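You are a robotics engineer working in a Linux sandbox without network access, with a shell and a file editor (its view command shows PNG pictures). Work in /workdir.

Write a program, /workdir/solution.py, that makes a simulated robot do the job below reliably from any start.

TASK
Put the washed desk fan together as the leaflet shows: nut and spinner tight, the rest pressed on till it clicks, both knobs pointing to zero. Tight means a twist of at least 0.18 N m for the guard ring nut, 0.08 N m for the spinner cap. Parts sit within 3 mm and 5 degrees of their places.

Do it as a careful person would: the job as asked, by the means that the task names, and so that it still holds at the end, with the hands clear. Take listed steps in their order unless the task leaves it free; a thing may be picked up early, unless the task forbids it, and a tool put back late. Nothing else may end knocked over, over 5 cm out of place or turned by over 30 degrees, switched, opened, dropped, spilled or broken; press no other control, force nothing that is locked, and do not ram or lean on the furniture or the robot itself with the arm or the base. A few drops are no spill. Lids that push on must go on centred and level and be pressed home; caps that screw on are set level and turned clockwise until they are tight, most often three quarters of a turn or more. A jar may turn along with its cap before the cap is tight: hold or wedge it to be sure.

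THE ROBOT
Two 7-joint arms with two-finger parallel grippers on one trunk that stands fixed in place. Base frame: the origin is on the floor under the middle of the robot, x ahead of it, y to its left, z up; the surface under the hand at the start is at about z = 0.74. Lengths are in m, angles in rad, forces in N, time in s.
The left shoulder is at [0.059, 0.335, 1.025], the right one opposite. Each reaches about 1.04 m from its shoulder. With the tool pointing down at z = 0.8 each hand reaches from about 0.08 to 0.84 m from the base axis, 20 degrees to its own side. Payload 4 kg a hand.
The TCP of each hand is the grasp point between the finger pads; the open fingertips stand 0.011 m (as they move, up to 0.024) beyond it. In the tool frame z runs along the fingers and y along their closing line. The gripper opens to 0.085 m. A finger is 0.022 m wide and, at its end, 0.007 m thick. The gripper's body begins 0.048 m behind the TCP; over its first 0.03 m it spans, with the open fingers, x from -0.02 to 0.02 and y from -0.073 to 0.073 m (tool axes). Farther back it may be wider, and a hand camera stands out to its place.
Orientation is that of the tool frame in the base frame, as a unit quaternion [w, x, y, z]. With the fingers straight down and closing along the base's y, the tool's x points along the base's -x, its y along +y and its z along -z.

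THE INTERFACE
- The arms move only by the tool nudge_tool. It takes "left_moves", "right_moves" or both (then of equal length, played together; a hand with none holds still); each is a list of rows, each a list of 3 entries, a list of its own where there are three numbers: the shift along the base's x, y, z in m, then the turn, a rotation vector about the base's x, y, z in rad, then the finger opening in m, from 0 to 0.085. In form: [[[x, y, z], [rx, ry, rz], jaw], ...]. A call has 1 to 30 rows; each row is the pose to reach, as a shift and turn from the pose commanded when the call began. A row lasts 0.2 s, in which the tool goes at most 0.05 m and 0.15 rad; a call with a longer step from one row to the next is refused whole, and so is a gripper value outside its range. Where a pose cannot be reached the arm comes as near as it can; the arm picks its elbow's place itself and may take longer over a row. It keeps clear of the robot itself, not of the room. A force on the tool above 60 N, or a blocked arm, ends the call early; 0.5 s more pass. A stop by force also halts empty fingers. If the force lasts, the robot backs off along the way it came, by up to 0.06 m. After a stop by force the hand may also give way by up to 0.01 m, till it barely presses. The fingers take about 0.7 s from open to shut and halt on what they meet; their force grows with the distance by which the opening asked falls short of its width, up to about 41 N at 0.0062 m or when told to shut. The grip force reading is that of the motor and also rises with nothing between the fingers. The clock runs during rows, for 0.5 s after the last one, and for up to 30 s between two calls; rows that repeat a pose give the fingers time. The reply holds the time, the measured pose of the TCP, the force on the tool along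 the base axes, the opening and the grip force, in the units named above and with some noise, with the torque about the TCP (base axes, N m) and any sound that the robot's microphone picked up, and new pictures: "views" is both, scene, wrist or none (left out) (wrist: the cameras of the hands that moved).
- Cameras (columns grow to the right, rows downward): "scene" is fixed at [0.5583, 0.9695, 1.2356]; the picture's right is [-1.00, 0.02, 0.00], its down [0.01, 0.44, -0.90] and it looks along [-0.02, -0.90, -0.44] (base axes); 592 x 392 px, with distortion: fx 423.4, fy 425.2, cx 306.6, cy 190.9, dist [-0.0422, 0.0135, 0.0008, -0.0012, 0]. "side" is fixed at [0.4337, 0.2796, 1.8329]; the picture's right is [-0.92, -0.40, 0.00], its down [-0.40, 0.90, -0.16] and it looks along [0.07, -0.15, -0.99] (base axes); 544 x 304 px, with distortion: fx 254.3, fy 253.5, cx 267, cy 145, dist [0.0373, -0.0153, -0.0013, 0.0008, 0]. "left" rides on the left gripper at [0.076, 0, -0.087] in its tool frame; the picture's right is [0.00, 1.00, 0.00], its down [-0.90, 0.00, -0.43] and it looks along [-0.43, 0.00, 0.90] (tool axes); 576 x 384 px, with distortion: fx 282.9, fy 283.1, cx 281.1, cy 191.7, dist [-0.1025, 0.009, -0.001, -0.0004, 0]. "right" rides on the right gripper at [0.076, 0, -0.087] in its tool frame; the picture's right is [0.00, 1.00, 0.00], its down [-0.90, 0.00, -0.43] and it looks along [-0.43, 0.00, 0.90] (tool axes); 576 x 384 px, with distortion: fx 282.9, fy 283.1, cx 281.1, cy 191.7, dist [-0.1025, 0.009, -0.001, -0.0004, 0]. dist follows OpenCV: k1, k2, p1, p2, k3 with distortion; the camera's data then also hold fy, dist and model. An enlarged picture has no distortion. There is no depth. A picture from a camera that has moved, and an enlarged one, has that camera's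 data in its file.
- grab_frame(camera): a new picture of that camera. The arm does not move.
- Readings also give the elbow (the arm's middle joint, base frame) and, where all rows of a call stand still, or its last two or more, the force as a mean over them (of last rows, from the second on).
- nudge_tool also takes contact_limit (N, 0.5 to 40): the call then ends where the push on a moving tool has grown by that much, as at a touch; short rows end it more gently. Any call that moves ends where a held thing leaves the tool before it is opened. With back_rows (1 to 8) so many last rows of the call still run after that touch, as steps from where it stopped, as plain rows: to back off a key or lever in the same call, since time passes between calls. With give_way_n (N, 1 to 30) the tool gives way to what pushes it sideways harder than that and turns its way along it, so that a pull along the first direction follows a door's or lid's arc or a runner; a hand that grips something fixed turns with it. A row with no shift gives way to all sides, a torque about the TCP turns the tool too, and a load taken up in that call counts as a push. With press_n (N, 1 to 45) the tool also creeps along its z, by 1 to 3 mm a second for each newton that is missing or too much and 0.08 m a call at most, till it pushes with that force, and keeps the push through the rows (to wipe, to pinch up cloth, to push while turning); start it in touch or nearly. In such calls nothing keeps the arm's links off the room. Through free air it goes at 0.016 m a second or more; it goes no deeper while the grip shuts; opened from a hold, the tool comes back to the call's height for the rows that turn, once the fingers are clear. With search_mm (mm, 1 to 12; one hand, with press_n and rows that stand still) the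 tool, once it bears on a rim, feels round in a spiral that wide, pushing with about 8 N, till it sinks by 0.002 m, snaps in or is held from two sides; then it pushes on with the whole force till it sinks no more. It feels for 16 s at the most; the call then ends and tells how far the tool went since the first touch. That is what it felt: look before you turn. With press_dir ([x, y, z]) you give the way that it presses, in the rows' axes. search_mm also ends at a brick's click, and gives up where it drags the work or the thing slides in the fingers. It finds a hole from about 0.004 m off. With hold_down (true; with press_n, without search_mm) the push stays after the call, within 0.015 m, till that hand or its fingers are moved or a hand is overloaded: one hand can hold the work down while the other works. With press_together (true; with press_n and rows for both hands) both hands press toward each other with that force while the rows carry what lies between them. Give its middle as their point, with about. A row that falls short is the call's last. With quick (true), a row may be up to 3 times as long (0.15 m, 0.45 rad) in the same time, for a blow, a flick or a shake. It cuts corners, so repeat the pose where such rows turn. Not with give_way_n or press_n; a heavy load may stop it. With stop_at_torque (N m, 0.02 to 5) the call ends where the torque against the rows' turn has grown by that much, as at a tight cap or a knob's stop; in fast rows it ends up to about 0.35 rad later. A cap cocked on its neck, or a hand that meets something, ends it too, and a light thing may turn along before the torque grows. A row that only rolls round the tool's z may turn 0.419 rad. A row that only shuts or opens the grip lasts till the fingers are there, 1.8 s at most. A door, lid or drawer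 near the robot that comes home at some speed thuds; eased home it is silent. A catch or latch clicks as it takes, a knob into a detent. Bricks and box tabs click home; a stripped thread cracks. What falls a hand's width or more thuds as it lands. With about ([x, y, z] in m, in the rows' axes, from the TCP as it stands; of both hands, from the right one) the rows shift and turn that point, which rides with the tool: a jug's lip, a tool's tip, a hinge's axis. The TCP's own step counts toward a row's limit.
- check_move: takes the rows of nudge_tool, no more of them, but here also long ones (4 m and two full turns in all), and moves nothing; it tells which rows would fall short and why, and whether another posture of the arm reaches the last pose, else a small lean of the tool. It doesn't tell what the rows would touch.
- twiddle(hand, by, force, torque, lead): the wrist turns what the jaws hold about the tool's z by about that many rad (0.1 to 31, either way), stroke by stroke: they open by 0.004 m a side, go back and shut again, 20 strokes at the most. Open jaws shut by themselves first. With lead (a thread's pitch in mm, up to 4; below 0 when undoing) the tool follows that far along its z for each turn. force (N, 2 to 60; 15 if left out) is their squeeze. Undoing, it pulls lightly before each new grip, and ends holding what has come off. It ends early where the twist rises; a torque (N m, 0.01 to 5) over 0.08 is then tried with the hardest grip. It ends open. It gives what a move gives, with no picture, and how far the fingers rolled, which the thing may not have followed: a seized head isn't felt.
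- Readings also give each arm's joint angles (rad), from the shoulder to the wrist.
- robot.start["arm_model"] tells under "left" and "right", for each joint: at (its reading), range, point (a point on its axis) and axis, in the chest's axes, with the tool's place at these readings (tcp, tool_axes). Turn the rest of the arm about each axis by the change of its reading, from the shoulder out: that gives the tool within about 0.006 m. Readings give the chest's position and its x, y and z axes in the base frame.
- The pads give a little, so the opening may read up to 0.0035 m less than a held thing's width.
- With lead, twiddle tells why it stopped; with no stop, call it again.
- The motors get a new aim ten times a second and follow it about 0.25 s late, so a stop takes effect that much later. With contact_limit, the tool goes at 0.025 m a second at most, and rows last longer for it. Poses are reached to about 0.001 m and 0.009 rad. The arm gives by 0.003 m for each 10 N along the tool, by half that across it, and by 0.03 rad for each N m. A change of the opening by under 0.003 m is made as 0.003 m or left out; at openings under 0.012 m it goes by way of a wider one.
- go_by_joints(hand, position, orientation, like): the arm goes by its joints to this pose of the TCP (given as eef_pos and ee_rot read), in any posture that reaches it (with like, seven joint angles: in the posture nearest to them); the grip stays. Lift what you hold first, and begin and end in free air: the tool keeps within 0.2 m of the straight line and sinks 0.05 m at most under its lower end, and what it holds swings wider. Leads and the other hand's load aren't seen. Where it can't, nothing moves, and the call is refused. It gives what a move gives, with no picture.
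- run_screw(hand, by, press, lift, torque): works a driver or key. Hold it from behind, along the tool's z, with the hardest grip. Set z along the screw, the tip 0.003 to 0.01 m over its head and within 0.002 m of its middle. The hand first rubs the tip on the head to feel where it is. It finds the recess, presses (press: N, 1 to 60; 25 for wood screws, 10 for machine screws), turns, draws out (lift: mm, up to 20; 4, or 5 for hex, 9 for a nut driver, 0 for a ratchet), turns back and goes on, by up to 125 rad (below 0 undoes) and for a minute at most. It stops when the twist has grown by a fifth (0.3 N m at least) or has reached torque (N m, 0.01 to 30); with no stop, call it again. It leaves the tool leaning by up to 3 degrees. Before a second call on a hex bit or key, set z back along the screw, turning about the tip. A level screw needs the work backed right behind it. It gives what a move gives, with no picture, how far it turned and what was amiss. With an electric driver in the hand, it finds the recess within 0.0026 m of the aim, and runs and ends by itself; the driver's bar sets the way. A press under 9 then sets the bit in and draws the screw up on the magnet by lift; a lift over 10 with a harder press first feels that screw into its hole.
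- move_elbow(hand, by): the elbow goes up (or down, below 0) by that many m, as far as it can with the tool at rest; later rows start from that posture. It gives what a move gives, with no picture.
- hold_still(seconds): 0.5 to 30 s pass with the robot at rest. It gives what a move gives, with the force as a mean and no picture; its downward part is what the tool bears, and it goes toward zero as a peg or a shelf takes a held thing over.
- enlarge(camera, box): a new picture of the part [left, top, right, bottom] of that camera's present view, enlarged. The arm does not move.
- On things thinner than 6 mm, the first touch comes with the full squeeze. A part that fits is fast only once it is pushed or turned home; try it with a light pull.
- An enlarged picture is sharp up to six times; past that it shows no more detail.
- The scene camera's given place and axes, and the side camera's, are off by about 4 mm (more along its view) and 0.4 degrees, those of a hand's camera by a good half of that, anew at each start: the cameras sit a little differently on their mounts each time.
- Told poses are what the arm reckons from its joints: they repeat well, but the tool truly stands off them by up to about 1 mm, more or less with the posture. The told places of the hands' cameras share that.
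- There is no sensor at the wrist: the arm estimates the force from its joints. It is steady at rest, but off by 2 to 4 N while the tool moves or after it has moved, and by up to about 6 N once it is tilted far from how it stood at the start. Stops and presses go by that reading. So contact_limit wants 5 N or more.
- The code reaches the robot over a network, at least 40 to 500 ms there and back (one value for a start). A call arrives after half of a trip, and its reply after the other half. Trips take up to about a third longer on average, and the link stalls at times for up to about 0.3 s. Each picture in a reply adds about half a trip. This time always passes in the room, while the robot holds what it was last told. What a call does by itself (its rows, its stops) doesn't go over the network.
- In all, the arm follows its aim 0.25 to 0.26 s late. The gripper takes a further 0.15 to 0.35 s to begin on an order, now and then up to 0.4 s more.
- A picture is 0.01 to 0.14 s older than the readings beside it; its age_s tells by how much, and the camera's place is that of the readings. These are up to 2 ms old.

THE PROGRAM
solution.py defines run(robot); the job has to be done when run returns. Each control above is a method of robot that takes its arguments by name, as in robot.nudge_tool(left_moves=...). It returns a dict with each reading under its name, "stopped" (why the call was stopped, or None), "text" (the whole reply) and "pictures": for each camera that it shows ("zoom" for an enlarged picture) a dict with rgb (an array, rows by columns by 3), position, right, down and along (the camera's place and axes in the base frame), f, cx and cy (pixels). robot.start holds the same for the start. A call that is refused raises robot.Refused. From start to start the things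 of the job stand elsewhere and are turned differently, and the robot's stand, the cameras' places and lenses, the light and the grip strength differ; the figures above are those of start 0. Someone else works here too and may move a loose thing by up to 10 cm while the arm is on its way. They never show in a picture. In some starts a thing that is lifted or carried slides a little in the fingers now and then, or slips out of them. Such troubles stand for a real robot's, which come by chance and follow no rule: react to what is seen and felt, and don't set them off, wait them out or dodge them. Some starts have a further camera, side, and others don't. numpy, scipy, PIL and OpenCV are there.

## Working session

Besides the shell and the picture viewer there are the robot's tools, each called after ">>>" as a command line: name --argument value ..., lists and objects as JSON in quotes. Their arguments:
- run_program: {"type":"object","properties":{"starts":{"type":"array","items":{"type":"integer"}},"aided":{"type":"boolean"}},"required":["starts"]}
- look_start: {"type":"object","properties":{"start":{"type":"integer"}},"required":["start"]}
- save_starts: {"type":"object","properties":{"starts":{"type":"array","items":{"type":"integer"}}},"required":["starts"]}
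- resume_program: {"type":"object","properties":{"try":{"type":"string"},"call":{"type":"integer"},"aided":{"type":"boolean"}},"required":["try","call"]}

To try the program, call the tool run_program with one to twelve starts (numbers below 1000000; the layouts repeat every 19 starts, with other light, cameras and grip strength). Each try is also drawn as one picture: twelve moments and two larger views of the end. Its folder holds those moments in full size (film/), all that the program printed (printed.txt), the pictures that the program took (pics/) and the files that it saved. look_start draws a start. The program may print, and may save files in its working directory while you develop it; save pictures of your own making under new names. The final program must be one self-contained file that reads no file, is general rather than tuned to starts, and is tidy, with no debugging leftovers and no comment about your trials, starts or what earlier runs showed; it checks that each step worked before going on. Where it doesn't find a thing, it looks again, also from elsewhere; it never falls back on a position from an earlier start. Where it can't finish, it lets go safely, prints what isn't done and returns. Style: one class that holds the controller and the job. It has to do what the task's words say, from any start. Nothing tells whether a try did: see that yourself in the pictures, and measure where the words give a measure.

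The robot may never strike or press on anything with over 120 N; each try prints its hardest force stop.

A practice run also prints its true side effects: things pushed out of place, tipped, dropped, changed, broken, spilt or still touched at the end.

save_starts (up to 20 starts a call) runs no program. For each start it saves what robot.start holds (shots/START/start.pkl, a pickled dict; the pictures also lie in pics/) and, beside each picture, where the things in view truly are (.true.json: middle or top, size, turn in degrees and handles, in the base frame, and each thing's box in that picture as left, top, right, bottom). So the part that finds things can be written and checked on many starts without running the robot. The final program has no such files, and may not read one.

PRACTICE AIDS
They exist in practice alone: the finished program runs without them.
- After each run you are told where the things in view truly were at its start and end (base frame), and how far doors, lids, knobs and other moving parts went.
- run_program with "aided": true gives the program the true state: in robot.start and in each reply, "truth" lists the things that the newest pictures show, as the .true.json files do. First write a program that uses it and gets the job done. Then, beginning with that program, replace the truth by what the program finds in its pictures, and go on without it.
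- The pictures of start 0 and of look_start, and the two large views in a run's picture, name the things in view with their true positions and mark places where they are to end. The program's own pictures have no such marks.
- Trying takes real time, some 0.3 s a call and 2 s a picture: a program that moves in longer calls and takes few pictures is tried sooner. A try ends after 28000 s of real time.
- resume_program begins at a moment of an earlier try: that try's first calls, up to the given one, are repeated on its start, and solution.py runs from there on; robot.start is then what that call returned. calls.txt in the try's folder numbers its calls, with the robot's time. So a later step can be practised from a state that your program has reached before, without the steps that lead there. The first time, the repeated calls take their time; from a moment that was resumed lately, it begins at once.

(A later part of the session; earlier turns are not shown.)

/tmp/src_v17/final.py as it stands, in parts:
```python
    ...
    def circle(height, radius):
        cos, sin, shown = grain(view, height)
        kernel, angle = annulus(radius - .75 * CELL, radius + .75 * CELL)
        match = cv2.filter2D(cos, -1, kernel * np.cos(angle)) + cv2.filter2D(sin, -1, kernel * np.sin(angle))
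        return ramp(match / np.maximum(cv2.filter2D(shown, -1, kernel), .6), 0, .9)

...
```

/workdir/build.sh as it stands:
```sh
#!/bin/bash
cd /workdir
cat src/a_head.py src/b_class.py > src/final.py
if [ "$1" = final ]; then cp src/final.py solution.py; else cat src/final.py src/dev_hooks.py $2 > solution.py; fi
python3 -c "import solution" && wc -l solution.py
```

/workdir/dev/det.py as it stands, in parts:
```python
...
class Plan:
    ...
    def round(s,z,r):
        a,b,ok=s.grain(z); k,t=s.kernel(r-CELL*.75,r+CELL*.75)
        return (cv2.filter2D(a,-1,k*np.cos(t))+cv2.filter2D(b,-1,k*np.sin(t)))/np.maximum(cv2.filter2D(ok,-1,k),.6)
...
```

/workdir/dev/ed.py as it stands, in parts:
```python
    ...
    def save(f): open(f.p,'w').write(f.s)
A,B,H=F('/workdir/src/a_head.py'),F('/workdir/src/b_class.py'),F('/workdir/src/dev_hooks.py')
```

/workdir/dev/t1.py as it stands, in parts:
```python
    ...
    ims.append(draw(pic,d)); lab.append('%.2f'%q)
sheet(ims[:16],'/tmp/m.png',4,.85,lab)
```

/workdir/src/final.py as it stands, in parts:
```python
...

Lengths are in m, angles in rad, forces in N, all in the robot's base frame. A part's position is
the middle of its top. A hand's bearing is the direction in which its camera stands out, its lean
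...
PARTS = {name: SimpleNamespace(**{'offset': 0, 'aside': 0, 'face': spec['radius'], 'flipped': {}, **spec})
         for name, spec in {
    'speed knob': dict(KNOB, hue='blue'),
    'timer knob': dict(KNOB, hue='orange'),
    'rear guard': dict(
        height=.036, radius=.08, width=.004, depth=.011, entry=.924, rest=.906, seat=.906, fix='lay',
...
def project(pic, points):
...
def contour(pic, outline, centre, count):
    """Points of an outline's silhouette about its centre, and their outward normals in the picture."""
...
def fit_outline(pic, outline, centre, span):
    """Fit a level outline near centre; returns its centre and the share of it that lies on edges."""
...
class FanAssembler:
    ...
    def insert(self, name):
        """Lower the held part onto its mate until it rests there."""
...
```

>>> run_program --starts '[2,5,9,11,12,16,17]' --aided true

```text
start 2: the program ran to its end; ended at 1188 s after 513 calls; force stops 0; side effects: none; picture: runs/028_start2/film.png
truly, at the start (base frame, m): desk fan base middle [0.725, 0.142, 0.835], turned -111.0 degrees; rear fan guard middle [0.735, 0.466, 0.762], turned -178.0 degrees; fan rotor middle [0.583, -0.118, 0.758], turned -160.0 degrees; speed knob middle [0.608, 0.498, 0.752], turned -80.0 degrees; timer knob middle [0.614, 0.35, 0.752], turned -11.0 degrees; guard ring nut middle [0.75, 0.332, 0.751], turned -60.0 degrees; spinner cap middle [0.552, -0.27, 0.752], turned 116.0 degrees; front fan guard middle [0.724, -0.198, 0.771], turned -90.0 degrees; hub cover middle [0.539, 0.321, 0.753], turned 97.0 degrees; fan drying tray middle [0.673, 0.431, 0.745], turned -88.0 degrees; fan drying tray middle [0.663, -0.167, 0.745], turned -90.0 degrees
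truly, at the end (base frame, m): desk fan base middle [0.619, 0.084, 0.835], turned -118.0 degrees; rear fan guard middle [0.645, 0.07, 0.888], turned 147.0 degrees; fan rotor middle [0.645, 0.07, 0.906], turned -147.0 degrees; speed knob middle [0.581, 0.149, 0.779], turned -117.0 degrees; timer knob middle [0.543, 0.079, 0.779], turned -118.0 degrees; guard ring nut middle [0.645, 0.07, 0.88], turned -18.0 degrees; spinner cap middle [0.645, 0.07, 0.928], turned 76.0 degrees; front fan guard middle [0.645, 0.07, 0.928], turned -64.0 degrees; hub cover middle [0.645, 0.07, 0.957], turned 72.0 degrees; fan drying tray middle [0.673, 0.431, 0.745], turned -88.0 degrees
Trouble: the front guard slipped out of the fingers.
The fan is assembled.

start 5: the program ran to its end; ended at 1983 s after 853 calls; force stops 0; side effects: dfan cover on the floor; picture: runs/028_start5/film.png
truly, at the start (base frame, m): desk fan base middle [0.588, -0.043, 0.835], turned -84.0 degrees; rear fan guard middle [0.635, 0.313, 0.762], turned 180.0 degrees; fan rotor middle [0.496, -0.23, 0.758], turned -160.0 degrees; speed knob middle [0.503, 0.375, 0.752], turned -111.0 degrees; timer knob middle [0.671, 0.09, 0.748], turned 91.0 degrees; guard ring nut middle [0.554, 0.187, 0.751], turned -137.0 degrees; spinner cap middle [0.443, -0.389, 0.752], turned -174.0 degrees; front fan guard middle [0.638, -0.308, 0.771], turned -90.0 degrees; hub cover middle [0.457, 0.21, 0.753], turned -90.0 degrees; fan drying tray middle [0.572, 0.28, 0.745], turned -90.0 degrees; fan drying tray middle [0.577, -0.277, 0.745], turned -90.0 degrees; desk fan leaflet middle [0.913, 0.011, 0.873], turned -83.0 degrees
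truly, at the end (base frame, m): desk fan base middle [0.589, -0.043, 0.835], turned -84.0 degrees; rear fan guard middle [0.619, -0.039, 0.888], turned -116.0 degrees; fan rotor middle [0.619, -0.04, 0.906], turned -144.0 degrees; speed knob middle [0.521, -0.009, 0.779], turned -84.0 degrees; timer knob middle [0.529, -0.089, 0.779], turned -85.0 degrees; guard ring nut middle [0.619, -0.04, 0.88], turned -106.0 degrees; spinner cap middle [0.619, -0.04, 0.928], turned -84.0 degrees; front fan guard middle [0.619, -0.039, 0.928], turned -61.0 degrees; hub cover middle [-1.35, 1.452, 0.009], turned -170.0 degrees; green toddler t-shirt middle [0.6, 0.569, 0.762], its own corners (two of the hem, then the upper outer ends) [[0.645, 0.513, 0.756], [0.614, 0.516, 0.741], [0.628, 0.573, 0.741], [0.496, 0.516, 0.741]], the middle of its top edge [0.584, 0.604, 0.744], 23% lying open; fan drying tray middle [0.572, 0.28, 0.745], turned -90.0 degrees; fan drying tray middle [0.577, -0.277, 0.745], turned -90.0 degrees
Trouble: the timer knob slipped out of the fingers.
Trouble: the rear guard slipped out of the fingers.
Trouble: the ring nut slipped out of the fingers.
Trouble: the fingers did not close on the spinner.
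Trouble: the hub cover slipped out of the fingers.
Trouble: the hub cover is nowhere to be seen.
Trouble: the hub cover is nowhere to be seen.
Trouble: the hub cover is nowhere to be seen.
Trouble: the hub cover is nowhere to be seen.
Trouble: the hub cover is nowhere to be seen.
Giving up: too much went wrong.
Not done: hub cover.

start 9: the program ran to its end; ended at 1291 s after 576 calls; force stops 0; side effects: none; picture: runs/028_start9/film.png
truly, at the start (base frame, m): desk fan base middle [0.515, -0.078, 0.835], turned -73.0 degrees; rear fan guard middle [0.537, 0.267, 0.762], turned 178.0 degrees; fan rotor middle [0.396, -0.295, 0.758], turned -161.0 degrees; speed knob middle [0.385, 0.314, 0.752], turned -67.0 degrees; timer knob middle [0.561, 0.155, 0.752], turned 91.0 degrees; guard ring nut middle [0.465, 0.075, 0.747], turned 50.0 degrees; spinner cap middle [0.359, -0.454, 0.752], turned -58.0 degrees; front fan guard middle [0.535, -0.378, 0.771], turned -91.0 degrees; hub cover middle [0.349, 0.136, 0.753], turned -178.0 degrees; fan drying tray middle [0.475, -0.345, 0.745], turned -91.0 degrees; fan drying tray middle [0.473, 0.236, 0.745], turned -92.0 degrees
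truly, at the end (base frame, m): desk fan base middle [0.515, -0.076, 0.835], turned -77.0 degrees; rear fan guard middle [0.544, -0.07, 0.888], turned 146.0 degrees; fan rotor middle [0.545, -0.07, 0.906], turned -130.0 degrees; speed knob middle [0.444, -0.051, 0.779], turned -77.0 degrees; timer knob middle [0.462, -0.13, 0.779], turned -77.0 degrees; guard ring nut middle [0.545, -0.07, 0.88], turned 52.0 degrees; spinner cap middle [0.545, -0.07, 0.928], turned 60.0 degrees; front fan guard middle [0.544, -0.07, 0.928], turned -62.0 degrees; hub cover middle [0.544, -0.07, 0.957], turned -48.0 degrees; green toddler t-shirt middle [0.5, 0.519, 0.762], its own corners (two of the hem, then the upper outer ends) [[0.545, 0.463, 0.756], [0.513, 0.466, 0.741], [0.528, 0.523, 0.741], [0.396, 0.466, 0.741]], the middle of its top edge [0.484, 0.554, 0.744], 23% lying open; fan drying tray middle [0.475, -0.345, 0.745], turned -91.0 degrees; fan drying tray middle [0.473, 0.236, 0.745], turned -92.0 degrees
Trouble: the front guard slipped out of the fingers.
Trouble: the hub cover slipped out of the fingers.
The fan is assembled.

start 11: the program ran to its end; ended at 1472 s after 665 calls; force stops 0; side effects: none; picture: runs/028_start11/film.png
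truly, at the start (base frame, m): desk fan base middle [0.586, -0.024, 0.835], turned -90.0 degrees; rear fan guard middle [0.592, 0.247, 0.762], turned 174.0 degrees; fan rotor middle [0.481, -0.266, 0.758], turned 178.0 degrees; speed knob middle [0.389, 0.246, 0.752], turned 101.0 degrees; timer knob middle [0.513, 0.133, 0.752], turned 139.0 degrees; guard ring nut middle [0.603, 0.111, 0.751], turned -26.0 degrees; spinner cap middle [0.427, -0.397, 0.752], turned 155.0 degrees; front fan guard middle [0.583, -0.391, 0.771], turned -112.0 degrees; hub cover middle [0.391, 0.129, 0.753], turned -17.0 degrees; fan drying tray middle [0.537, -0.34, 0.745], turned -112.0 degrees; fan drying tray middle [0.526, 0.221, 0.745], turned -96.0 degrees
truly, at the end (base frame, m): desk fan base middle [0.586, -0.023, 0.835], turned -92.0 degrees; rear fan guard middle [0.616, -0.025, 0.888], turned 128.0 degrees; fan rotor middle [0.616, -0.025, 0.906], turned -169.0 degrees; speed knob middle [0.524, 0.019, 0.779], turned -93.0 degrees; timer knob middle [0.521, -0.061, 0.779], turned -92.0 degrees; spinner cap middle [0.616, -0.025, 0.928], turned -160.0 degrees; front fan guard middle [0.616, -0.025, 0.928], turned -83.0 degrees; hub cover middle [0.616, -0.025, 0.957], turned -17.0 degrees; green toddler t-shirt middle [0.55, 0.519, 0.762], its own corners (two of the hem, then the upper outer ends) [[0.595, 0.463, 0.756], [0.563, 0.466, 0.741], [0.578, 0.523, 0.741], [0.446, 0.466, 0.741]], the middle of its top edge [0.534, 0.554, 0.744], 23% lying open; fan drying tray middle [0.537, -0.34, 0.745], turned -112.0 degrees; fan drying tray middle [0.526, 0.221, 0.745], turned -96.0 degrees
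Trouble: the speed knob slipped out of the fingers.
Trouble: the fingers did not close on the speed knob.
Trouble: the ring nut slipped out of the fingers.
The fan is assembled.

start 12: the program ran to its end; ended at 1808 s after 782 calls; force stops 0; side effects: none; picture: runs/028_start12/film.png
truly, at the start (base frame, m): desk fan base middle [0.581, 0.07, 0.835], turned -108.0 degrees; rear fan guard middle [0.585, 0.363, 0.762], turned -180.0 degrees; fan rotor middle [0.445, -0.151, 0.758], turned -170.0 degrees; speed knob middle [0.418, 0.224, 0.752], turned -104.0 degrees; timer knob middle [0.471, 0.254, 0.752], turned 147.0 degrees; guard ring nut middle [0.638, 0.229, 0.751], turned -87.0 degrees; spinner cap middle [0.395, -0.262, 0.752], turned -100.0 degrees; front fan guard middle [0.57, -0.253, 0.771], turned -100.0 degrees; hub cover middle [0.385, 0.313, 0.753], turned 144.0 degrees; fan drying tray middle [0.522, 0.33, 0.745], turned -90.0 degrees; fan drying tray middle [0.515, -0.212, 0.745], turned -100.0 degrees
truly, at the end (base frame, m): desk fan base middle [0.581, 0.07, 0.835], turned -109.0 degrees; rear fan guard middle [0.609, 0.06, 0.888], turned 164.0 degrees; fan rotor middle [0.61, 0.06, 0.906], turned -155.0 degrees; speed knob middle [0.534, 0.129, 0.779], turned -109.0 degrees; timer knob middle [0.508, 0.053, 0.779], turned -107.0 degrees; guard ring nut middle [0.61, 0.06, 0.88], turned 158.0 degrees; spinner cap middle [0.61, 0.06, 0.928], turned -67.0 degrees; front fan guard middle [0.609, 0.06, 0.928], turned -71.0 degrees; hub cover middle [0.609, 0.06, 0.957], turned 149.0 degrees; fan drying tray middle [0.522, 0.33, 0.745], turned -90.0 degrees; green toddler t-shirt middle [0.549, 0.62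, 0.762], its own corners (two of the hem, then the upper outer ends) [[0.595, 0.564, 0.756], [0.563, 0.567, 0.741], [0.578, 0.623, 0.741], [0.446, 0.566, 0.741]], the middle of its top edge [0.534, 0.654, 0.744], 23% lying open; fan drying tray middle [0.515, -0.212, 0.745], turned -100.0 degrees
Trouble: the speed knob slipped out of the fingers.
Trouble: the rear guard slipped out of the fingers.
Trouble: the rotor slipped out of the fingers.
Trouble: the hub cover slipped out of the fingers.
The fan is assembled.

start 16: the program ran to its end; ended at 1454 s after 605 calls; force stops 0; side effects: none; picture: runs/028_start16/film.png
truly, at the start (base frame, m): desk fan base middle [0.542, 0.13, 0.835], turned 91.0 degrees; rear fan guard middle [0.533, 0.472, 0.762], turned -176.0 degrees; fan rotor middle [0.379, -0.11, 0.758], turned -156.0 degrees; speed knob middle [0.338, 0.469, 0.752], turned -164.0 degrees; timer knob middle [0.507, 0.336, 0.752], turned 135.0 degrees; guard ring nut middle [0.487, 0.258, 0.747], turned -109.0 degrees; spinner cap middle [0.516, -0.065, 0.752], turned -35.0 degrees; front fan guard middle [0.525, -0.18, 0.771], turned -86.0 degrees; hub cover middle [0.362, 0.384, 0.753], turned 88.0 degrees; fan drying tray middle [0.472, 0.434, 0.745], turned -86.0 degrees; fan drying tray middle [0.462, -0.153, 0.745], turned -86.0 degrees; green toddler t-shirt middle [0.5, 0.719, 0.762], its own corners (two of the hem, then the upper outer ends) [[0.546, 0.663, 0.756], [0.514, 0.666, 0.741], [0.529, 0.723, 0.741], [0.396, 0.666, 0.741]], the middle of its top edge [0.484, 0.754, 0.744], 23% lying open; desk fan leaflet middle [0.826, 0.238, 0.873], turned -109.0 degrees
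truly, at the end (base frame, m): desk fan base middle [0.541, 0.129, 0.835], turned 86.0 degrees; rear fan guard middle [0.51, 0.131, 0.888], turned 151.0 degrees; fan rotor middle [0.511, 0.131, 0.906], turned -142.0 degrees; speed knob middle [0.602, 0.084, 0.779], turned 85.0 degrees; timer knob middle [0.608, 0.164, 0.779], turned 87.0 degrees; guard ring nut middle [0.511, 0.131, 0.88], turned -164.0 degrees; spinner cap middle [0.511, 0.131, 0.928], turned -58.0 degrees; front fan guard middle [0.51, 0.131, 0.928], turned -58.0 degrees; hub cover middle [0.51, 0.131, 0.957], turned 59.0 degrees; fan drying tray middle [0.472, 0.434, 0.745], turned -86.0 degrees; green toddler t-shirt middle [0.5, 0.719, 0.762], its own corners (two of the hem, then the upper outer ends) [[0.546, 0.663, 0.756], [0.514, 0.666, 0.741], [0.529, 0.723, 0.741], [0.396, 0.666, 0.741]], the middle of its top edge [0.484, 0.754, 0.744], 23% lying open
Trouble: the fingers did not close on the rear guard.
Trouble: the ring nut slipped out of the fingers.
The fan is assembled.

start 17: the program ran to its end; ended at 1579 s after 754 calls; force stops 0; side effects: none; picture: runs/028_start17/film.png
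truly, at the start (base frame, m): desk fan base middle [0.607, -0.022, 0.835], turned -88.0 degrees; rear fan guard middle [0.637, 0.326, 0.762], turned 178.0 degrees; fan rotor middle [0.5, -0.257, 0.758], turned -166.0 degrees; speed knob middle [0.464, 0.384, 0.752], turned -166.0 degrees; timer knob middle [0.634, 0.125, 0.748], turned -166.0 degrees; guard ring nut middle [0.574, 0.204, 0.751], turned -89.0 degrees; spinner cap middle [0.449, -0.407, 0.752], turned -20.0 degrees; front fan guard middle [0.632, -0.352, 0.771], turned -96.0 degrees; hub cover middle [0.454, 0.318, 0.753], turned -98.0 degrees; fan drying tray middle [0.574, -0.314, 0.745], turned -96.0 degrees; fan drying tray middle [0.572, 0.296, 0.745], turned -92.0 degrees
truly, at the end (base frame, m): desk fan base middle [0.608, -0.016, 0.835], turned -95.0 degrees; rear fan guard middle [0.637, -0.018, 0.888], turned 170.0 degrees; fan rotor middle [0.638, -0.018, 0.906], turned -153.0 degrees; speed knob middle [0.548, 0.03, 0.779], turned -95.0 degrees; timer knob middle [0.541, -0.05, 0.779], turned -96.0 degrees; guard ring nut middle [0.638, -0.018, 0.88], turned -81.0 degrees; spinner cap middle [0.638, -0.018, 0.928], turned 160.0 degrees; front fan guard middle [0.637, -0.018, 0.928], turned -68.0 degrees; hub cover middle [0.637, -0.018, 0.957], turned -127.0 degrees; green toddler t-shirt middle [0.6, 0.569, 0.762], its own corners (two of the hem, then the upper outer ends) [[0.645, 0.513, 0.756], [0.614, 0.516, 0.741], [0.628, 0.573, 0.741], [0.496, 0.516, 0.741]], the middle of its top edge [0.584, 0.604, 0.744], 23% lying open; fan drying tray middle [0.574, -0.314, 0.745], turned -96.0 degrees; fan drying tray middle [0.572, 0.296, 0.745], turned -92.0 degrees
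Trouble: the speed knob slipped out of the fingers.
Trouble: the timer knob slipped out of the fingers.
Trouble: the spinner slipped out of the fingers.
The fan is assembled.
```

```bash
cd /workdir && ./build.sh final && grep -nE 'open\(|pickle|truth|_log|DEV|imwrite|TODO' solution.py; awk 'length>120' solution.py | wc -l; grep -c '^class ' solution.py; tail -5 solution.py; cp solution.py dev/final_v1.py
```

```text
1464 solution.py
0
1
        print('Not done: ' + ', '.join(self.missing()) + '.' if self.missing() else 'The fan is assembled.')


def run(robot):
    FanAssembler(robot).run()
```

>>> run_program --starts '[1007,2016,3023,4031,5039,6047,7055,8063,9071,10079]'

```text
start 1007: the program ran to its end; ended at 1182 s after 502 calls; force stops 0; side effects: none; picture: runs/029_start1007/film.png
truly, at the start (base frame, m): desk fan base middle [0.715, 0.056, 0.835], turned 89.0 degrees; rear fan guard middle [0.686, 0.426, 0.762], turned 179.0 degrees; fan rotor middle [0.544, -0.148, 0.758], turned -164.0 degrees; speed knob middle [0.524, 0.495, 0.752], turned -175.0 degrees; timer knob middle [0.532, 0.399, 0.752], turned -126.0 degrees; guard ring nut middle [0.702, 0.297, 0.751], turned -143.0 degrees; spinner cap middle [0.548, -0.276, 0.752], turned -27.0 degrees; front fan guard middle [0.68, -0.236, 0.771], turned -94.0 degrees; hub cover middle [0.507, 0.324, 0.753], turned -91.0 degrees; fan drying tray middle [0.621, -0.201, 0.745], turned -94.0 degrees; fan drying tray middle [0.622, 0.393, 0.745], turned -91.0 degrees
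truly, at the end (base frame, m): desk fan base middle [0.613, 0.077, 0.835], turned 88.0 degrees; rear fan guard middle [0.584, 0.078, 0.888], turned 152.0 degrees; fan rotor middle [0.584, 0.078, 0.906], turned -150.0 degrees; speed knob middle [0.676, 0.034, 0.779], turned 90.0 degrees; timer knob middle [0.679, 0.114, 0.779], turned 87.0 degrees; guard ring nut middle [0.583, 0.078, 0.88], turned -107.0 degrees; spinner cap middle [0.583, 0.078, 0.928], turned 10.0 degrees; front fan guard middle [0.584, 0.078, 0.928], turned -68.0 degrees; hub cover middle [0.584, 0.078, 0.957], turned -121.0 degrees; fan drying tray middle [0.622, 0.393, 0.745], turned -91.0 degrees; green toddler t-shirt middle [0.649, 0.67, 0.762], its own corners (two of the hem, then the upper outer ends) [[0.695, 0.614, 0.756], [0.663, 0.617, 0.741], [0.678, 0.673, 0.741], [0.546, 0.616, 0.741]], the middle of its top edge [0.634, 0.704, 0.744], 23% lying open
The fan is assembled.

start 2016: the program ran to its end; ended at 1028 s after 477 calls; force stops 0; side effects: none; picture: runs/029_start2016/film.png
truly, at the start (base frame, m): desk fan base middle [0.724, 0.142, 0.835], turned -111.0 degrees; rear fan guard middle [0.735, 0.467, 0.762], turned -178.0 degrees; fan rotor middle [0.583, -0.118, 0.758], turned -160.0 degrees; speed knob middle [0.607, 0.498, 0.752], turned -80.0 degrees; timer knob middle [0.614, 0.35, 0.752], turned -11.0 degrees; guard ring nut middle [0.749, 0.333, 0.751], turned -60.0 degrees; spinner cap middle [0.552, -0.27, 0.752], turned 116.0 degrees; front fan guard middle [0.724, -0.198, 0.771], turned -90.0 degrees; hub cover middle [0.539, 0.321, 0.753], turned 97.0 degrees; fan drying tray middle [0.663, -0.166, 0.745], turned -90.0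 degrees; fan drying tray middle [0.673, 0.431, 0.745], turned -88.0 degrees
truly, at the end (base frame, m): desk fan base middle [0.619, 0.082, 0.835], turned -113.0 degrees; rear fan guard middle [0.646, 0.07, 0.888], turned 152.0 degrees; fan rotor middle [0.647, 0.07, 0.906], turned -146.0 degrees; speed knob middle [0.576, 0.144, 0.779], turned -112.0 degrees; timer knob middle [0.545, 0.07, 0.779], turned -114.0 degrees; guard ring nut middle [0.647, 0.07, 0.88], turned -14.0 degrees; spinner cap middle [0.647, 0.07, 0.928], turned 78.0 degrees; front fan guard middle [0.646, 0.07, 0.928], turned -62.0 degrees; hub cover middle [0.646, 0.07, 0.957], turned 69.0 degrees; fan drying tray middle [0.673, 0.431, 0.745], turned -88.0 degrees
The fan is assembled.

start 3023: the program ran to its end; ended at 1009 s after 480 calls; force stops 0; side effects: none; picture: runs/029_start3023/film.png
truly, at the start (base frame, m): desk fan base middle [0.724, 0.142, 0.835], turned -111.0 degrees; rear fan guard middle [0.735, 0.467, 0.762], turned -178.0 degrees; fan rotor middle [0.583, -0.118, 0.758], turned -160.0 degrees; speed knob middle [0.607, 0.498, 0.752], turned -80.0 degrees; timer knob middle [0.614, 0.35, 0.752], turned -11.0 degrees; guard ring nut middle [0.749, 0.333, 0.751], turned -60.0 degrees; spinner cap middle [0.552, -0.27, 0.752], turned 116.0 degrees; front fan guard middle [0.724, -0.198, 0.771], turned -90.0 degrees; hub cover middle [0.539, 0.321, 0.753], turned 97.0 degrees; fan drying tray middle [0.663, -0.166, 0.745], turned -90.0 degrees; fan drying tray middle [0.673, 0.431, 0.745], turned -88.0 degrees
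truly, at the end (base frame, m): desk fan base middle [0.611, 0.091, 0.835], turned -113.0 degrees; rear fan guard middle [0.638, 0.079, 0.888], turned 152.0 degrees; fan rotor middle [0.639, 0.08, 0.906], turned -147.0 degrees; speed knob middle [0.567, 0.153, 0.779], turned -112.0 degrees; timer knob middle [0.537, 0.079, 0.779], turned -113.0 degrees; guard ring nut middle [0.639, 0.08, 0.88], turned -15.0 degrees; spinner cap middle [0.639, 0.08, 0.928], turned 72.0 degrees; front fan guard middle [0.638, 0.079, 0.928], turned -62.0 degrees; hub cover middle [0.638, 0.079, 0.957], turned 69.0 degrees; fan drying tray middle [0.673, 0.431, 0.745], turned -88.0 degrees
The fan is assembled.

start 4031: the program ran to its end; ended at 1173 s after 506 calls; force stops 0; side effects: none; picture: runs/029_start4031/film.png
truly, at the start (base frame, m): desk fan base middle [0.673, 0.01, 0.835], turned 103.0 degrees; rear fan guard middle [0.687, 0.293, 0.762], turned 179.0 degrees; fan rotor middle [0.545, -0.24, 0.758], turned -170.0 degrees; speed knob middle [0.491, 0.247, 0.752], turned 87.0 degrees; timer knob middle [0.687, 0.158, 0.752], turned 155.0 degrees; guard ring nut middle [0.577, 0.187, 0.751], turned -91.0 degrees; spinner cap middle [0.527, -0.387, 0.752], turned 139.0 degrees; front fan guard middle [0.671, -0.342, 0.771], turned -100.0 degrees; hub cover middle [0.507, 0.193, 0.753], turned -91.0 degrees; fan drying tray middle [0.623, 0.261, 0.745], turned -91.0 degrees; fan drying tray middle [0.616, -0.301, 0.745], turned -100.0 degrees
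truly, at the end (base frame, m): desk fan base middle [0.58, 0.007, 0.835], turned 100.0 degrees; rear fan guard middle [0.551, 0.001, 0.888], turned 146.0 degrees; fan rotor middle [0.551, 0.001, 0.906], turned -141.0 degrees; speed knob middle [0.65, -0.022, 0.779], turned 100.0 degrees; timer knob middle [0.636, 0.057, 0.779], turned 100.0 degrees; guard ring nut middle [0.55, 0.002, 0.88], turned -121.0 degrees; spinner cap middle [0.55, 0.002, 0.928], turned 115.0 degrees; front fan guard middle [0.551, 0.001, 0.928], turned -71.0 degrees; hub cover middle [0.551, 0.001, 0.957], turned -106.0 degrees; green toddler t-shirt middle [0.65, 0.569, 0.762], its own corners (two of the hem, then the upper outer ends) [[0.695, 0.513, 0.756], [0.664, 0.516, 0.741], [0.678, 0.573, 0.741], [0.546, 0.516, 0.741]], the middle of its top edge [0.634, 0.604, 0.744], 23% lying open; fan drying tray middle [0.616, -0.301, 0.745], turned -100.0 degrees; fan drying tray middle [0.624, 0.261, 0.745], turned -91.0 degrees
Trouble: the fingers did not close on the timer knob.
The fan is assembled.

start 5039: the program ran to its end; ended at 966 s after 481 calls; force stops 0; side effects: none; picture: runs/029_start5039/film.png
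truly, at the start (base frame, m): desk fan base middle [0.604, 0.082, 0.835], turned -89.0 degrees; rear fan guard middle [0.633, 0.421, 0.762], turned -178.0 degrees; fan rotor middle [0.503, -0.154, 0.758], turned -162.0 degrees; speed knob middle [0.438, 0.372, 0.752], turned -2.0 degrees; timer knob middle [0.548, 0.215, 0.748], turned 87.0 degrees; guard ring nut middle [0.529, 0.31, 0.751], turned -88.0 degrees; spinner cap middle [0.473, -0.313, 0.752], turned -108.0 degrees; front fan guard middle [0.642, -0.237, 0.771], turned -92.0 degrees; hub cover middle [0.509, 0.484, 0.753], turned 105.0 degrees; fan drying tray middle [0.582, -0.204, 0.745], turned -92.0 degrees; fan drying tray middle [0.572, 0.386, 0.745], turned -88.0 degrees
truly, at the end (base frame, m): desk fan base middle [0.604, 0.081, 0.835], turned -90.0 degrees; rear fan guard middle [0.633, 0.082, 0.888], turned 153.0 degrees; fan rotor middle [0.634, 0.082, 0.906], turned -148.0 degrees; speed knob middle [0.54, 0.121, 0.779], turned -90.0 degrees; timer knob middle [0.54, 0.041, 0.779], turned -90.0 degrees; guard ring nut middle [0.634, 0.082, 0.88], turned -117.0 degrees; spinner cap middle [0.634, 0.082, 0.928], turned -147.0 degrees; front fan guard middle [0.633, 0.082, 0.928], turned -63.0 degrees; hub cover middle [0.633, 0.082, 0.957], turned 61.0 degrees; fan drying tray middle [0.572, 0.386, 0.745], turned -88.0 degrees; green toddler t-shirt middle [0.6, 0.669, 0.762], its own corners (two of the hem, then the upper outer ends) [[0.645, 0.613, 0.756], [0.614, 0.616, 0.741], [0.629, 0.673, 0.741], [0.496, 0.616, 0.741]], the middle of its top edge [0.584, 0.704, 0.744], 23% lying open; fan drying tray middle [0.582, -0.204, 0.745], turned -92.0 degrees
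Trouble: the fingers did not close on the speed knob.
The fan is assembled.

start 6047: the program ran to its end; ended at 1220 s after 538 calls; force stops 0; side effects: none; picture: runs/029_start6047/film.png
truly, at the start (base frame, m): desk fan base middle [0.588, -0.043, 0.835], turned -84.0 degrees; rear fan guard middle [0.635, 0.313, 0.762], turned 180.0 degrees; fan rotor middle [0.496, -0.23, 0.758], turned -160.0 degrees; speed knob middle [0.503, 0.375, 0.752], turned -111.0 degrees; timer knob middle [0.671, 0.09, 0.748], turned 91.0 degrees; guard ring nut middle [0.554, 0.187, 0.751], turned -137.0 degrees; spinner cap middle [0.443, -0.389, 0.752], turned -174.0 degrees; front fan guard middle [0.638, -0.308, 0.771], turned -90.0 degrees; hub cover middle [0.457, 0.21, 0.753], turned -90.0 degrees; fan drying tray middle [0.577, -0.277, 0.745], turned -90.0 degrees; fan drying tray middle [0.572, 0.28, 0.745], turned -90.0 degrees
truly, at the end (base frame, m): desk fan base middle [0.588, -0.042, 0.835], turned -84.0 degrees; rear fan guard middle [0.619, -0.039, 0.888], turned 165.0 degrees; fan rotor middle [0.618, -0.039, 0.906], turned -145.0 degrees; speed knob middle [0.521, -0.009, 0.779], turned -84.0 degrees; timer knob middle [0.528, -0.088, 0.779], turned -85.0 degrees; spinner cap middle [0.618, -0.039, 0.928], turned -86.0 degrees; front fan guard middle [0.619, -0.039, 0.928], turned -62.0 degrees; hub cover middle [0.619, -0.039, 0.957], turned -105.0 degrees; green toddler t-shirt middle [0.6, 0.569, 0.762], its own corners (two of the hem, then the upper outer ends) [[0.645, 0.513, 0.756], [0.614, 0.516, 0.741], [0.628, 0.573, 0.741], [0.496, 0.516, 0.741]], the middle of its top edge [0.584, 0.604, 0.744], 23% lying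 open; fan drying tray middle [0.572, 0.28, 0.745], turned -90.0 degrees; fan drying tray middle [0.58, -0.273, 0.745], turned -91.0 degrees
Trouble: the fingers did not close on the spinner.
Trouble: the fingers did not close on the spinner.
Trouble: the fingers did not close on the spinner.
The fan is assembled.

start 7055: the program ran to its end; ended at 2504 s after 1013 calls; force stops 0; side effects: none; picture: runs/029_start7055/film.png
truly, at the start (base frame, m): desk fan base middle [0.586, 0.151, 0.835], turned 100.0 degrees; rear fan guard middle [0.59, 0.452, 0.762], turned -179.0 degrees; fan rotor middle [0.434, -0.098, 0.758], turned -158.0 degrees; speed knob middle [0.406, 0.523, 0.752], turned -163.0 degrees; timer knob middle [0.567, 0.309, 0.752], turned 169.0 degrees; guard ring nut middle [0.483, 0.343, 0.751], turned -89.0 degrees; spinner cap middle [0.647, -0.033, 0.752], turned -89.0 degrees; front fan guard middle [0.577, -0.172, 0.771], turned -88.0 degrees; hub cover middle [0.396, 0.34, 0.753], turned -100.0 degrees; fan drying tray middle [0.527, 0.419, 0.745], turned -89.0 degrees; fan drying tray middle [0.515, -0.143, 0.745], turned -88.0 degrees; green toddler t-shirt middle [0.55, 0.719, 0.762], its own corners (two of the hem, then the upper outer ends) [[0.596, 0.663, 0.756], [0.564, 0.666, 0.741], [0.579, 0.723, 0.741], [0.446, 0.666, 0.741]], the middle of its top edge [0.534, 0.754, 0.744], 23% lying open; desk fan leaflet middle [0.864, 0.235, 0.873], turned -79.0 degrees
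truly, at the end (base frame, m): desk fan base middle [0.585, 0.146, 0.835], turned 89.0 degrees; rear fan guard middle [0.556, 0.146, 0.888], turned 142.0 degrees; fan rotor middle [0.555, 0.146, 0.906], turned -155.0 degrees; speed knob middle [0.649, 0.105, 0.779], turned 90.0 degrees; timer knob middle [0.65, 0.185, 0.779], turned 89.0 degrees; guard ring nut middle [0.555, 0.146, 0.88], turned -142.0 degrees; spinner cap middle [0.555, 0.146, 0.928], turned -50.0 degrees; front fan guard middle [0.577, -0.172, 0.771], turned -88.0 degrees; hub cover middle [0.396, 0.34, 0.753], turned -100.0 degrees; fan drying tray middle [0.527, 0.419, 0.745], turned -89.0 degrees; green toddler t-shirt middle [0.55, 0.719, 0.762], its own corners (two of the hem, then the upper outer ends) [[0.596, 0.663, 0.756], [0.564, 0.666, 0.741], [0.579, 0.723, 0.741], [0.446, 0.666, 0.741]], the middle of its top edge [0.534, 0.754, 0.744], 23% lying open
Trouble: the rear guard is no longer where it was seen.
Trouble: the spinner does not get tight on its seat.
Trouble: the spinner does not get tight on its seat.
Trouble: the spinner does not get tight on its seat.
Trouble: the spinner does not get tight on its seat.
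Trouble: the spinner does not get tight on its seat.
Trouble: the spinner does not get tight on its seat.
Trouble: the spinner does not get tight on its seat.
Trouble: the spinner does not get tight on its seat.
Trouble: the spinner does not get tight on its seat.
Giving up: too much went wrong.
Not done: spinner, front guard, hub cover.

start 8063: the program ran to its end; ended at 1324 s after 589 calls; force stops 0; side effects: none; picture: runs/029_start8063/film.png
truly, at the start (base frame, m): desk fan base middle [0.646, -0.004, 0.835], turned 39.0 degrees; rear fan guard middle [0.637, 0.351, 0.762], turned 177.0 degrees; fan rotor middle [0.493, -0.255, 0.758], turned -156.0 degrees; speed knob middle [0.481, 0.396, 0.752], turned -151.0 degrees; timer knob middle [0.599, 0.213, 0.752], turned 152.0 degrees; guard ring nut middle [0.531, 0.219, 0.751], turned -89.0 degrees; spinner cap middle [0.471, -0.374, 0.752], turned -86.0 degrees; front fan guard middle [0.639, -0.324, 0.771], turned -86.0 degrees; hub cover middle [0.438, 0.291, 0.753], turned 94.0 degrees; fan drying tray middle [0.575, 0.294, 0.745], turned -89.0 degrees; fan drying tray middle [0.576, -0.297, 0.745], turned -86.0 degrees
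truly, at the end (base frame, m): desk fan base middle [0.585, 0.019, 0.835], turned 39.0 degrees; rear fan guard middle [0.565, 0.042, 0.888], turned 148.0 degrees; fan rotor middle [0.566, 0.042, 0.906], turned -124.0 degrees; speed knob middle [0.593, -0.056, 0.779], turned 39.0 degrees; timer knob middle [0.656, -0.006, 0.779], turned 39.0 degrees; guard ring nut middle [0.566, 0.042, 0.88], turned -119.0 degrees; spinner cap middle [0.566, 0.042, 0.928], turned -38.0 degrees; front fan guard middle [0.565, 0.042, 0.928], turned -58.0 degrees; hub cover middle [0.565, 0.042, 0.957], turned 65.0 degrees; green toddler t-shirt middle [0.599, 0.57, 0.762], its own corners (two of the hem, then the upper outer ends) [[0.645, 0.514, 0.756], [0.613, 0.517, 0.741], [0.628, 0.573, 0.741], [0.496, 0.516, 0.741]], the middle of its top edge [0.584, 0.604, 0.744], 23% lying open; fan drying tray middle [0.576, -0.297, 0.745], turned -86.0 degrees; fan drying tray middle [0.575, 0.294, 0.745], turned -89.0 degrees
Trouble: the ring nut does not lie in the fingers as it should.
Trouble: the ring nut does not lie in the fingers as it should.
The fan is assembled.

start 9071: the program ran to its end; ended at 950 s after 464 calls; force stops 0; side effects: none; picture: runs/029_start9071/film.png
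truly, at the start (base frame, m): desk fan base middle [0.541, 0.031, 0.835], turned -94.0 degrees; rear fan guard middle [0.558, 0.388, 0.762], turned 91.0 degrees; fan rotor middle [0.455, -0.179, 0.758], turned -163.0 degrees; speed knob middle [0.41, 0.406, 0.752], turned 47.0 degrees; timer knob middle [0.509, 0.278, 0.752], turned -85.0 degrees; guard ring nut middle [0.593, 0.243, 0.751], turned 11.0 degrees; spinner cap middle [0.418, -0.295, 0.752], turned -93.0 degrees; front fan guard middle [0.591, -0.266, 0.771], turned -93.0 degrees; hub cover middle [0.414, 0.231, 0.753], turned 87.0 degrees; fan drying tray middle [0.532, -0.232, 0.745], turned -93.0 degrees; fan drying tray middle [0.522, 0.33, 0.745], turned -90.0 degrees
truly, at the end (base frame, m): desk fan base middle [0.542, 0.033, 0.835], turned -96.0 degrees; rear fan guard middle [0.573, 0.029, 0.888], turned 47.0 degrees; fan rotor middle [0.572, 0.03, 0.906], turned -149.0 degrees; speed knob middle [0.483, 0.079, 0.779], turned -96.0 degrees; timer knob middle [0.475, -0.001, 0.779], turned -97.0 degrees; guard ring nut middle [0.572, 0.03, 0.88], turned 30.0 degrees; spinner cap middle [0.572, 0.03, 0.928], turned -62.0 degrees; front fan guard middle [0.573, 0.029, 0.928], turned -65.0 degrees; hub cover middle [0.573, 0.029, 0.957], turned 73.0 degrees; fan drying tray middle [0.522, 0.33, 0.745], turned -90.0 degrees; green toddler t-shirt middle [0.549, 0.62, 0.762], its own corners (two of the hem, then the upper outer ends) [[0.595, 0.564, 0.756], [0.563, 0.567, 0.741], [0.578, 0.623, 0.741], [0.446, 0.566, 0.741]], the middle of its top edge [0.534, 0.654, 0.744], 23% lying open; fan drying tray middle [0.532, -0.232, 0.745], turned -93.0 degrees
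The fan is assembled.

start 10079: the program ran to its end; ended at 1088 s after 511 calls; force stops 0; side effects: none; picture: runs/029_start10079/film.png
truly, at the start (base frame, m): desk fan base middle [0.515, -0.078, 0.835], turned -73.0 degrees; rear fan guard middle [0.537, 0.267, 0.762], turned 178.0 degrees; fan rotor middle [0.396, -0.295, 0.758], turned -161.0 degrees; speed knob middle [0.385, 0.314, 0.752], turned -67.0 degrees; timer knob middle [0.561, 0.155, 0.752], turned 91.0 degrees; guard ring nut middle [0.465, 0.075, 0.747], turned 50.0 degrees; spinner cap middle [0.359, -0.454, 0.752], turned -58.0 degrees; front fan guard middle [0.535, -0.378, 0.771], turned -91.0 degrees; hub cover middle [0.349, 0.136, 0.753], turned -178.0 degrees; fan drying tray middle [0.475, -0.345, 0.745], turned -91.0 degrees; desk fan leaflet middle [0.814, -0.059, 0.873], turned -100.0 degrees; fan drying tray middle [0.473, 0.236, 0.745], turned -92.0 degrees
truly, at the end (base frame, m): desk fan base middle [0.516, -0.078, 0.835], turned -73.0 degrees; rear fan guard middle [0.544, -0.07, 0.888], turned 149.0 degrees; fan rotor middle [0.544, -0.069, 0.906], turned -128.0 degrees; speed knob middle [0.443, -0.058, 0.779], turned -74.0 degrees; timer knob middle [0.466, -0.135, 0.779], turned -73.0 degrees; guard ring nut middle [0.544, -0.07, 0.88], turned 116.0 degrees; spinner cap middle [0.544, -0.07, 0.928], turned -10.0 degrees; front fan guard middle [0.544, -0.07, 0.928], turned -62.0 degrees; hub cover middle [0.544, -0.07, 0.957], turned -178.0 degrees; green toddler t-shirt middle [0.5, 0.519, 0.762], its own corners (two of the hem, then the upper outer ends) [[0.545, 0.463, 0.756], [0.513, 0.466, 0.741], [0.528, 0.523, 0.741],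 [0.396, 0.466, 0.741]], the middle of its top edge [0.484, 0.554, 0.744], 23% lying open; fan drying tray middle [0.475, -0.345, 0.745], turned -91.0 degrees; fan drying tray middle [0.473, 0.236, 0.745], turned -92.0 degrees
truly, parts that move: red gift box right front ear turns from 90 (shut) to 0 (open) degrees: -0 at the start, -0 to -0 on the way, -0 at the end; red gift box right inner wall turns from 90 (shut) to 0 (open) degrees: 0 at the start, 0 to 0 on the way, 0 at the end; red gift box right outer wall turns from 90 (shut) to 0 (open) degrees: -0 at the start, -0 to -0 on the way, -0 at the end
Trouble: the fingers did not close on the spinner.
Trouble: the front guard slipped out of the fingers.
The fan is assembled.
```

```bash
cd /workdir; ls runs/029_start7055; ls runs/029_start7055/pics | wc -l; ls runs/029_start7055/pics | tail -5; grep -n twiddle runs/029_start7055/calls.txt | head -14 | cut -c1-260; sed -n 300,304p runs/029_start6047/calls.txt | cut -c1-200
```

```text
calls.txt
film
film.png
pics
printed.txt
solution.py
332
979_zoom.png
989_zoom.json
989_zoom.png
998_zoom.json
998_zoom.png
274:274 520.7 s twiddle
283:283 584.9 s twiddle
292:292 651.1 s twiddle
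301:301 695.8 s twiddle
385:385 871.8 s twiddle
394:394 928.4 s twiddle
403:403 952.5 s twiddle
412:412 976.6 s twiddle
421:421 1000.4 s twiddle
430:430 1024.8 s twiddle
439:439 1048.5 s twiddle
456:456 1085.2 s twiddle
465:465 1109.1 s twiddle
474:474 1133.4 s twiddle
300 721.5 s nudge_tool
301 721.8 s enlarge
302 723.6 s nudge_tool
303 725.0 s nudge_tool
304 728.0 s nudge_tool
```

```bash
cd /workdir && cat runs/029_start7055/pics/998_zoom.json | tr -d ' \n' | cut -c1-400; echo; cat > dev/refit.py <<'E'
import sys,json,glob,os; sys.path.insert(0,'/workdir/src')
from final import *
def load(run,n):
    f=glob.glob(f'/workdir/runs/{run}/pics/{n:03d}_*.png')[0]; d=json.load(open(f[:-3]+'json'))
    d={k:np.array(v) if isinstance(v,list) else v for k,v in d.items()}; d['rgb']=cv2.imread(f)[...,::-1].copy(); return d
def zooms(run,a,b): return sorted(n for n in (int(os.path.basename(f).split('_')[0]) for f in glob.glob(f'/workdir/runs/{run}/pics/*_zoom.png')) if a<=n<=b)
def refit(run,n,outline,point,span=.008):
    p=load(run,n); c,sh=fit_outline(p,outline,np.array(point,float),span); im=p['rgb'][...,::-1].copy()
    for q in project(p,c+contour(p,outline,c,48)[0]): cv2.circle(im,(int(round(q[0])),int(round(q[1]))),1,(0,0,255),-1)
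    cv2.putText(im,'%d %.2f'%(n,sh),(5,20),0,.7,(255,0,255),2); print(n,np.round(c,4),'%.2f'%sh,'cam z %.3f'%p['position'][2]); return cv2.resize(im,(450,300))
def sheet(ims,cols=3):
    ims=ims+[np.zeros_like(ims[0])]*(-len(ims)%cols); cv2.imwrite('/tmp/m.png',np.vstack([np.hstack(ims[i:i+cols]) for i in range(0,len(ims),cols)]))
E
python3 - <<'E'
import sys; sys.path.insert(0,'/workdir/dev')
from refit import *
r='029_start7055'
sheet([refit(r,n,PARTS['spinner'].outline,[.555,.146,.939]) for n in zooms(r,376,430)])
E
grep -h 'inspect spinner' runs/02[478]_*/log.txt | grep fit | sed -E 's/.*spinner \[ *[-0-9.]+ +[-0-9.]+ +([0-9.]+).*/\1/' | tr '\n' ' '; echo;  grep -h 'inspect ring nut' runs/02[478]_*/log.txt | grep fit | sed -E 's/.*nut \[ *[-0-9.]+ +[-0-9.]+ +([0-9.]+).*/\1/' | tr '\n' ' '
```

```text
{"position":[0.5695,0.1398,1.0908],"right":[-0.3874,-0.922,-0.0005],"down":[-0.8319,0.3493,0.4312],"along":[-0.3973,0.1674,-0.9023],"f":1039.5,"cx":293.8,"cy":578.0,"age_s":0.053}

378 [0.547 0.138 0.939] 0.00 cam z 0.934
381 [0.5485 0.1474 0.9368] 0.35 cam z 1.088
384 [0.553  0.1454 0.9358] 0.58 cam z 1.083
393 [0.5599 0.1426 0.9453] 0.32 cam z 1.131
397 [0.547 0.138 0.939] 0.00 cam z 1.080
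401 [0.547 0.138 0.939] 0.00 cam z 0.937
409 [0.547 0.138 0.939] 0.00 cam z 0.919
412 [0.5572 0.1425 0.9576] 0.43 cam z 1.076
415 [0.5524 0.1393 0.9422] 0.61 cam z 1.071
428 [0.556  0.1455 0.9383] 1.00 cam z 1.091
0.9395 0.9378 0.9363 0.9397 0.9377 0.9368 0.9402 0.9385 0.9372 0.9399 0.9381 0.9369 0.9385 0.9366 0.9357 0.9387 0.9369 0.9356 0.9398 0.938 0.9363 0.9392 0.9376 0.9361 0.9405 0.939 0.9376 0.9395 0.9379 0.9364 0.9394 0.9373 0.9365 0.9399 0.9382 0.9369 0.9406 0.9386 0.9376 0.9409 0.9394 0.9379 0.938 0.9397 0.9377 0.9366 0.9394 0.9377 0.9362 0.9395 0.9376 0.9364 0.9399 0.9384 0.9367 0.9397 0.9381 0.9367 0.9402 0.9384 0.9374 0.9391 0.9374 0.9361 0.9399 0.9383 0.937 0.9403 0.9385 0.9371 0.938 0.9361 0.935 0.9404 0.9386 0.9373 0.9385 0.9368 0.9354 0.9395 0.9376 0.9363 
0.8925 0.8905 0.8894 0.8865 0.8861 0.8932 0.8915 0.8897 0.887 0.8861 0.8942 0.8924 0.8911 0.889 0.8882 0.8931 0.8913 0.8895 0.8872 0.8862 0.8935 0.8919 0.8901 0.888 0.8871 0.8928 0.8904 0.8894 0.8871 0.8865 0.8932 0.8912 0.8895 0.8871 0.8864 0.8923 0.8901 0.8889 0.8865 0.886 0.894 0.8925 0.8905 0.8881 0.8872 0.8926 0.8909 0.8891 0.8867 0.8864 0.8935 0.8915 0.8899 0.8871 0.8869 0.8936 0.8914 0.8902 0.8877 0.8871 0.8934 0.8909 0.8899 0.8881 0.887 0.8939 0.8921 0.8904 0.8878 0.8873 0.8934 0.891 0.8898 0.8879 0.8871 0.8923 0.89 0.889 0.8867 0.8858 0.8921 0.8904 0.8899 0.8868 0.8866 0.8935 0.8915 0.89 0.8879 0.8876 0.8912 0.8895 0.8887 0.8858 0.8854 0.8934 0.8895 0.8901 0.8875 0.8867 0.8929 0.8905 0.8894 0.887 0.8863 0.8919 0.8893 0.8885 0.8858 0.8854 0.8939 0.892 0.8903 0.8878 0.887 0.8934 0.8914 0.8899 0.8877 0.8871 0.8926 0.8911 0.8896 0.8865 0.8864 0.8922 0.8903 0.8882 0.886 0.8851 0.8914 0.8895 0.8882 0.8867 0.8857 
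```

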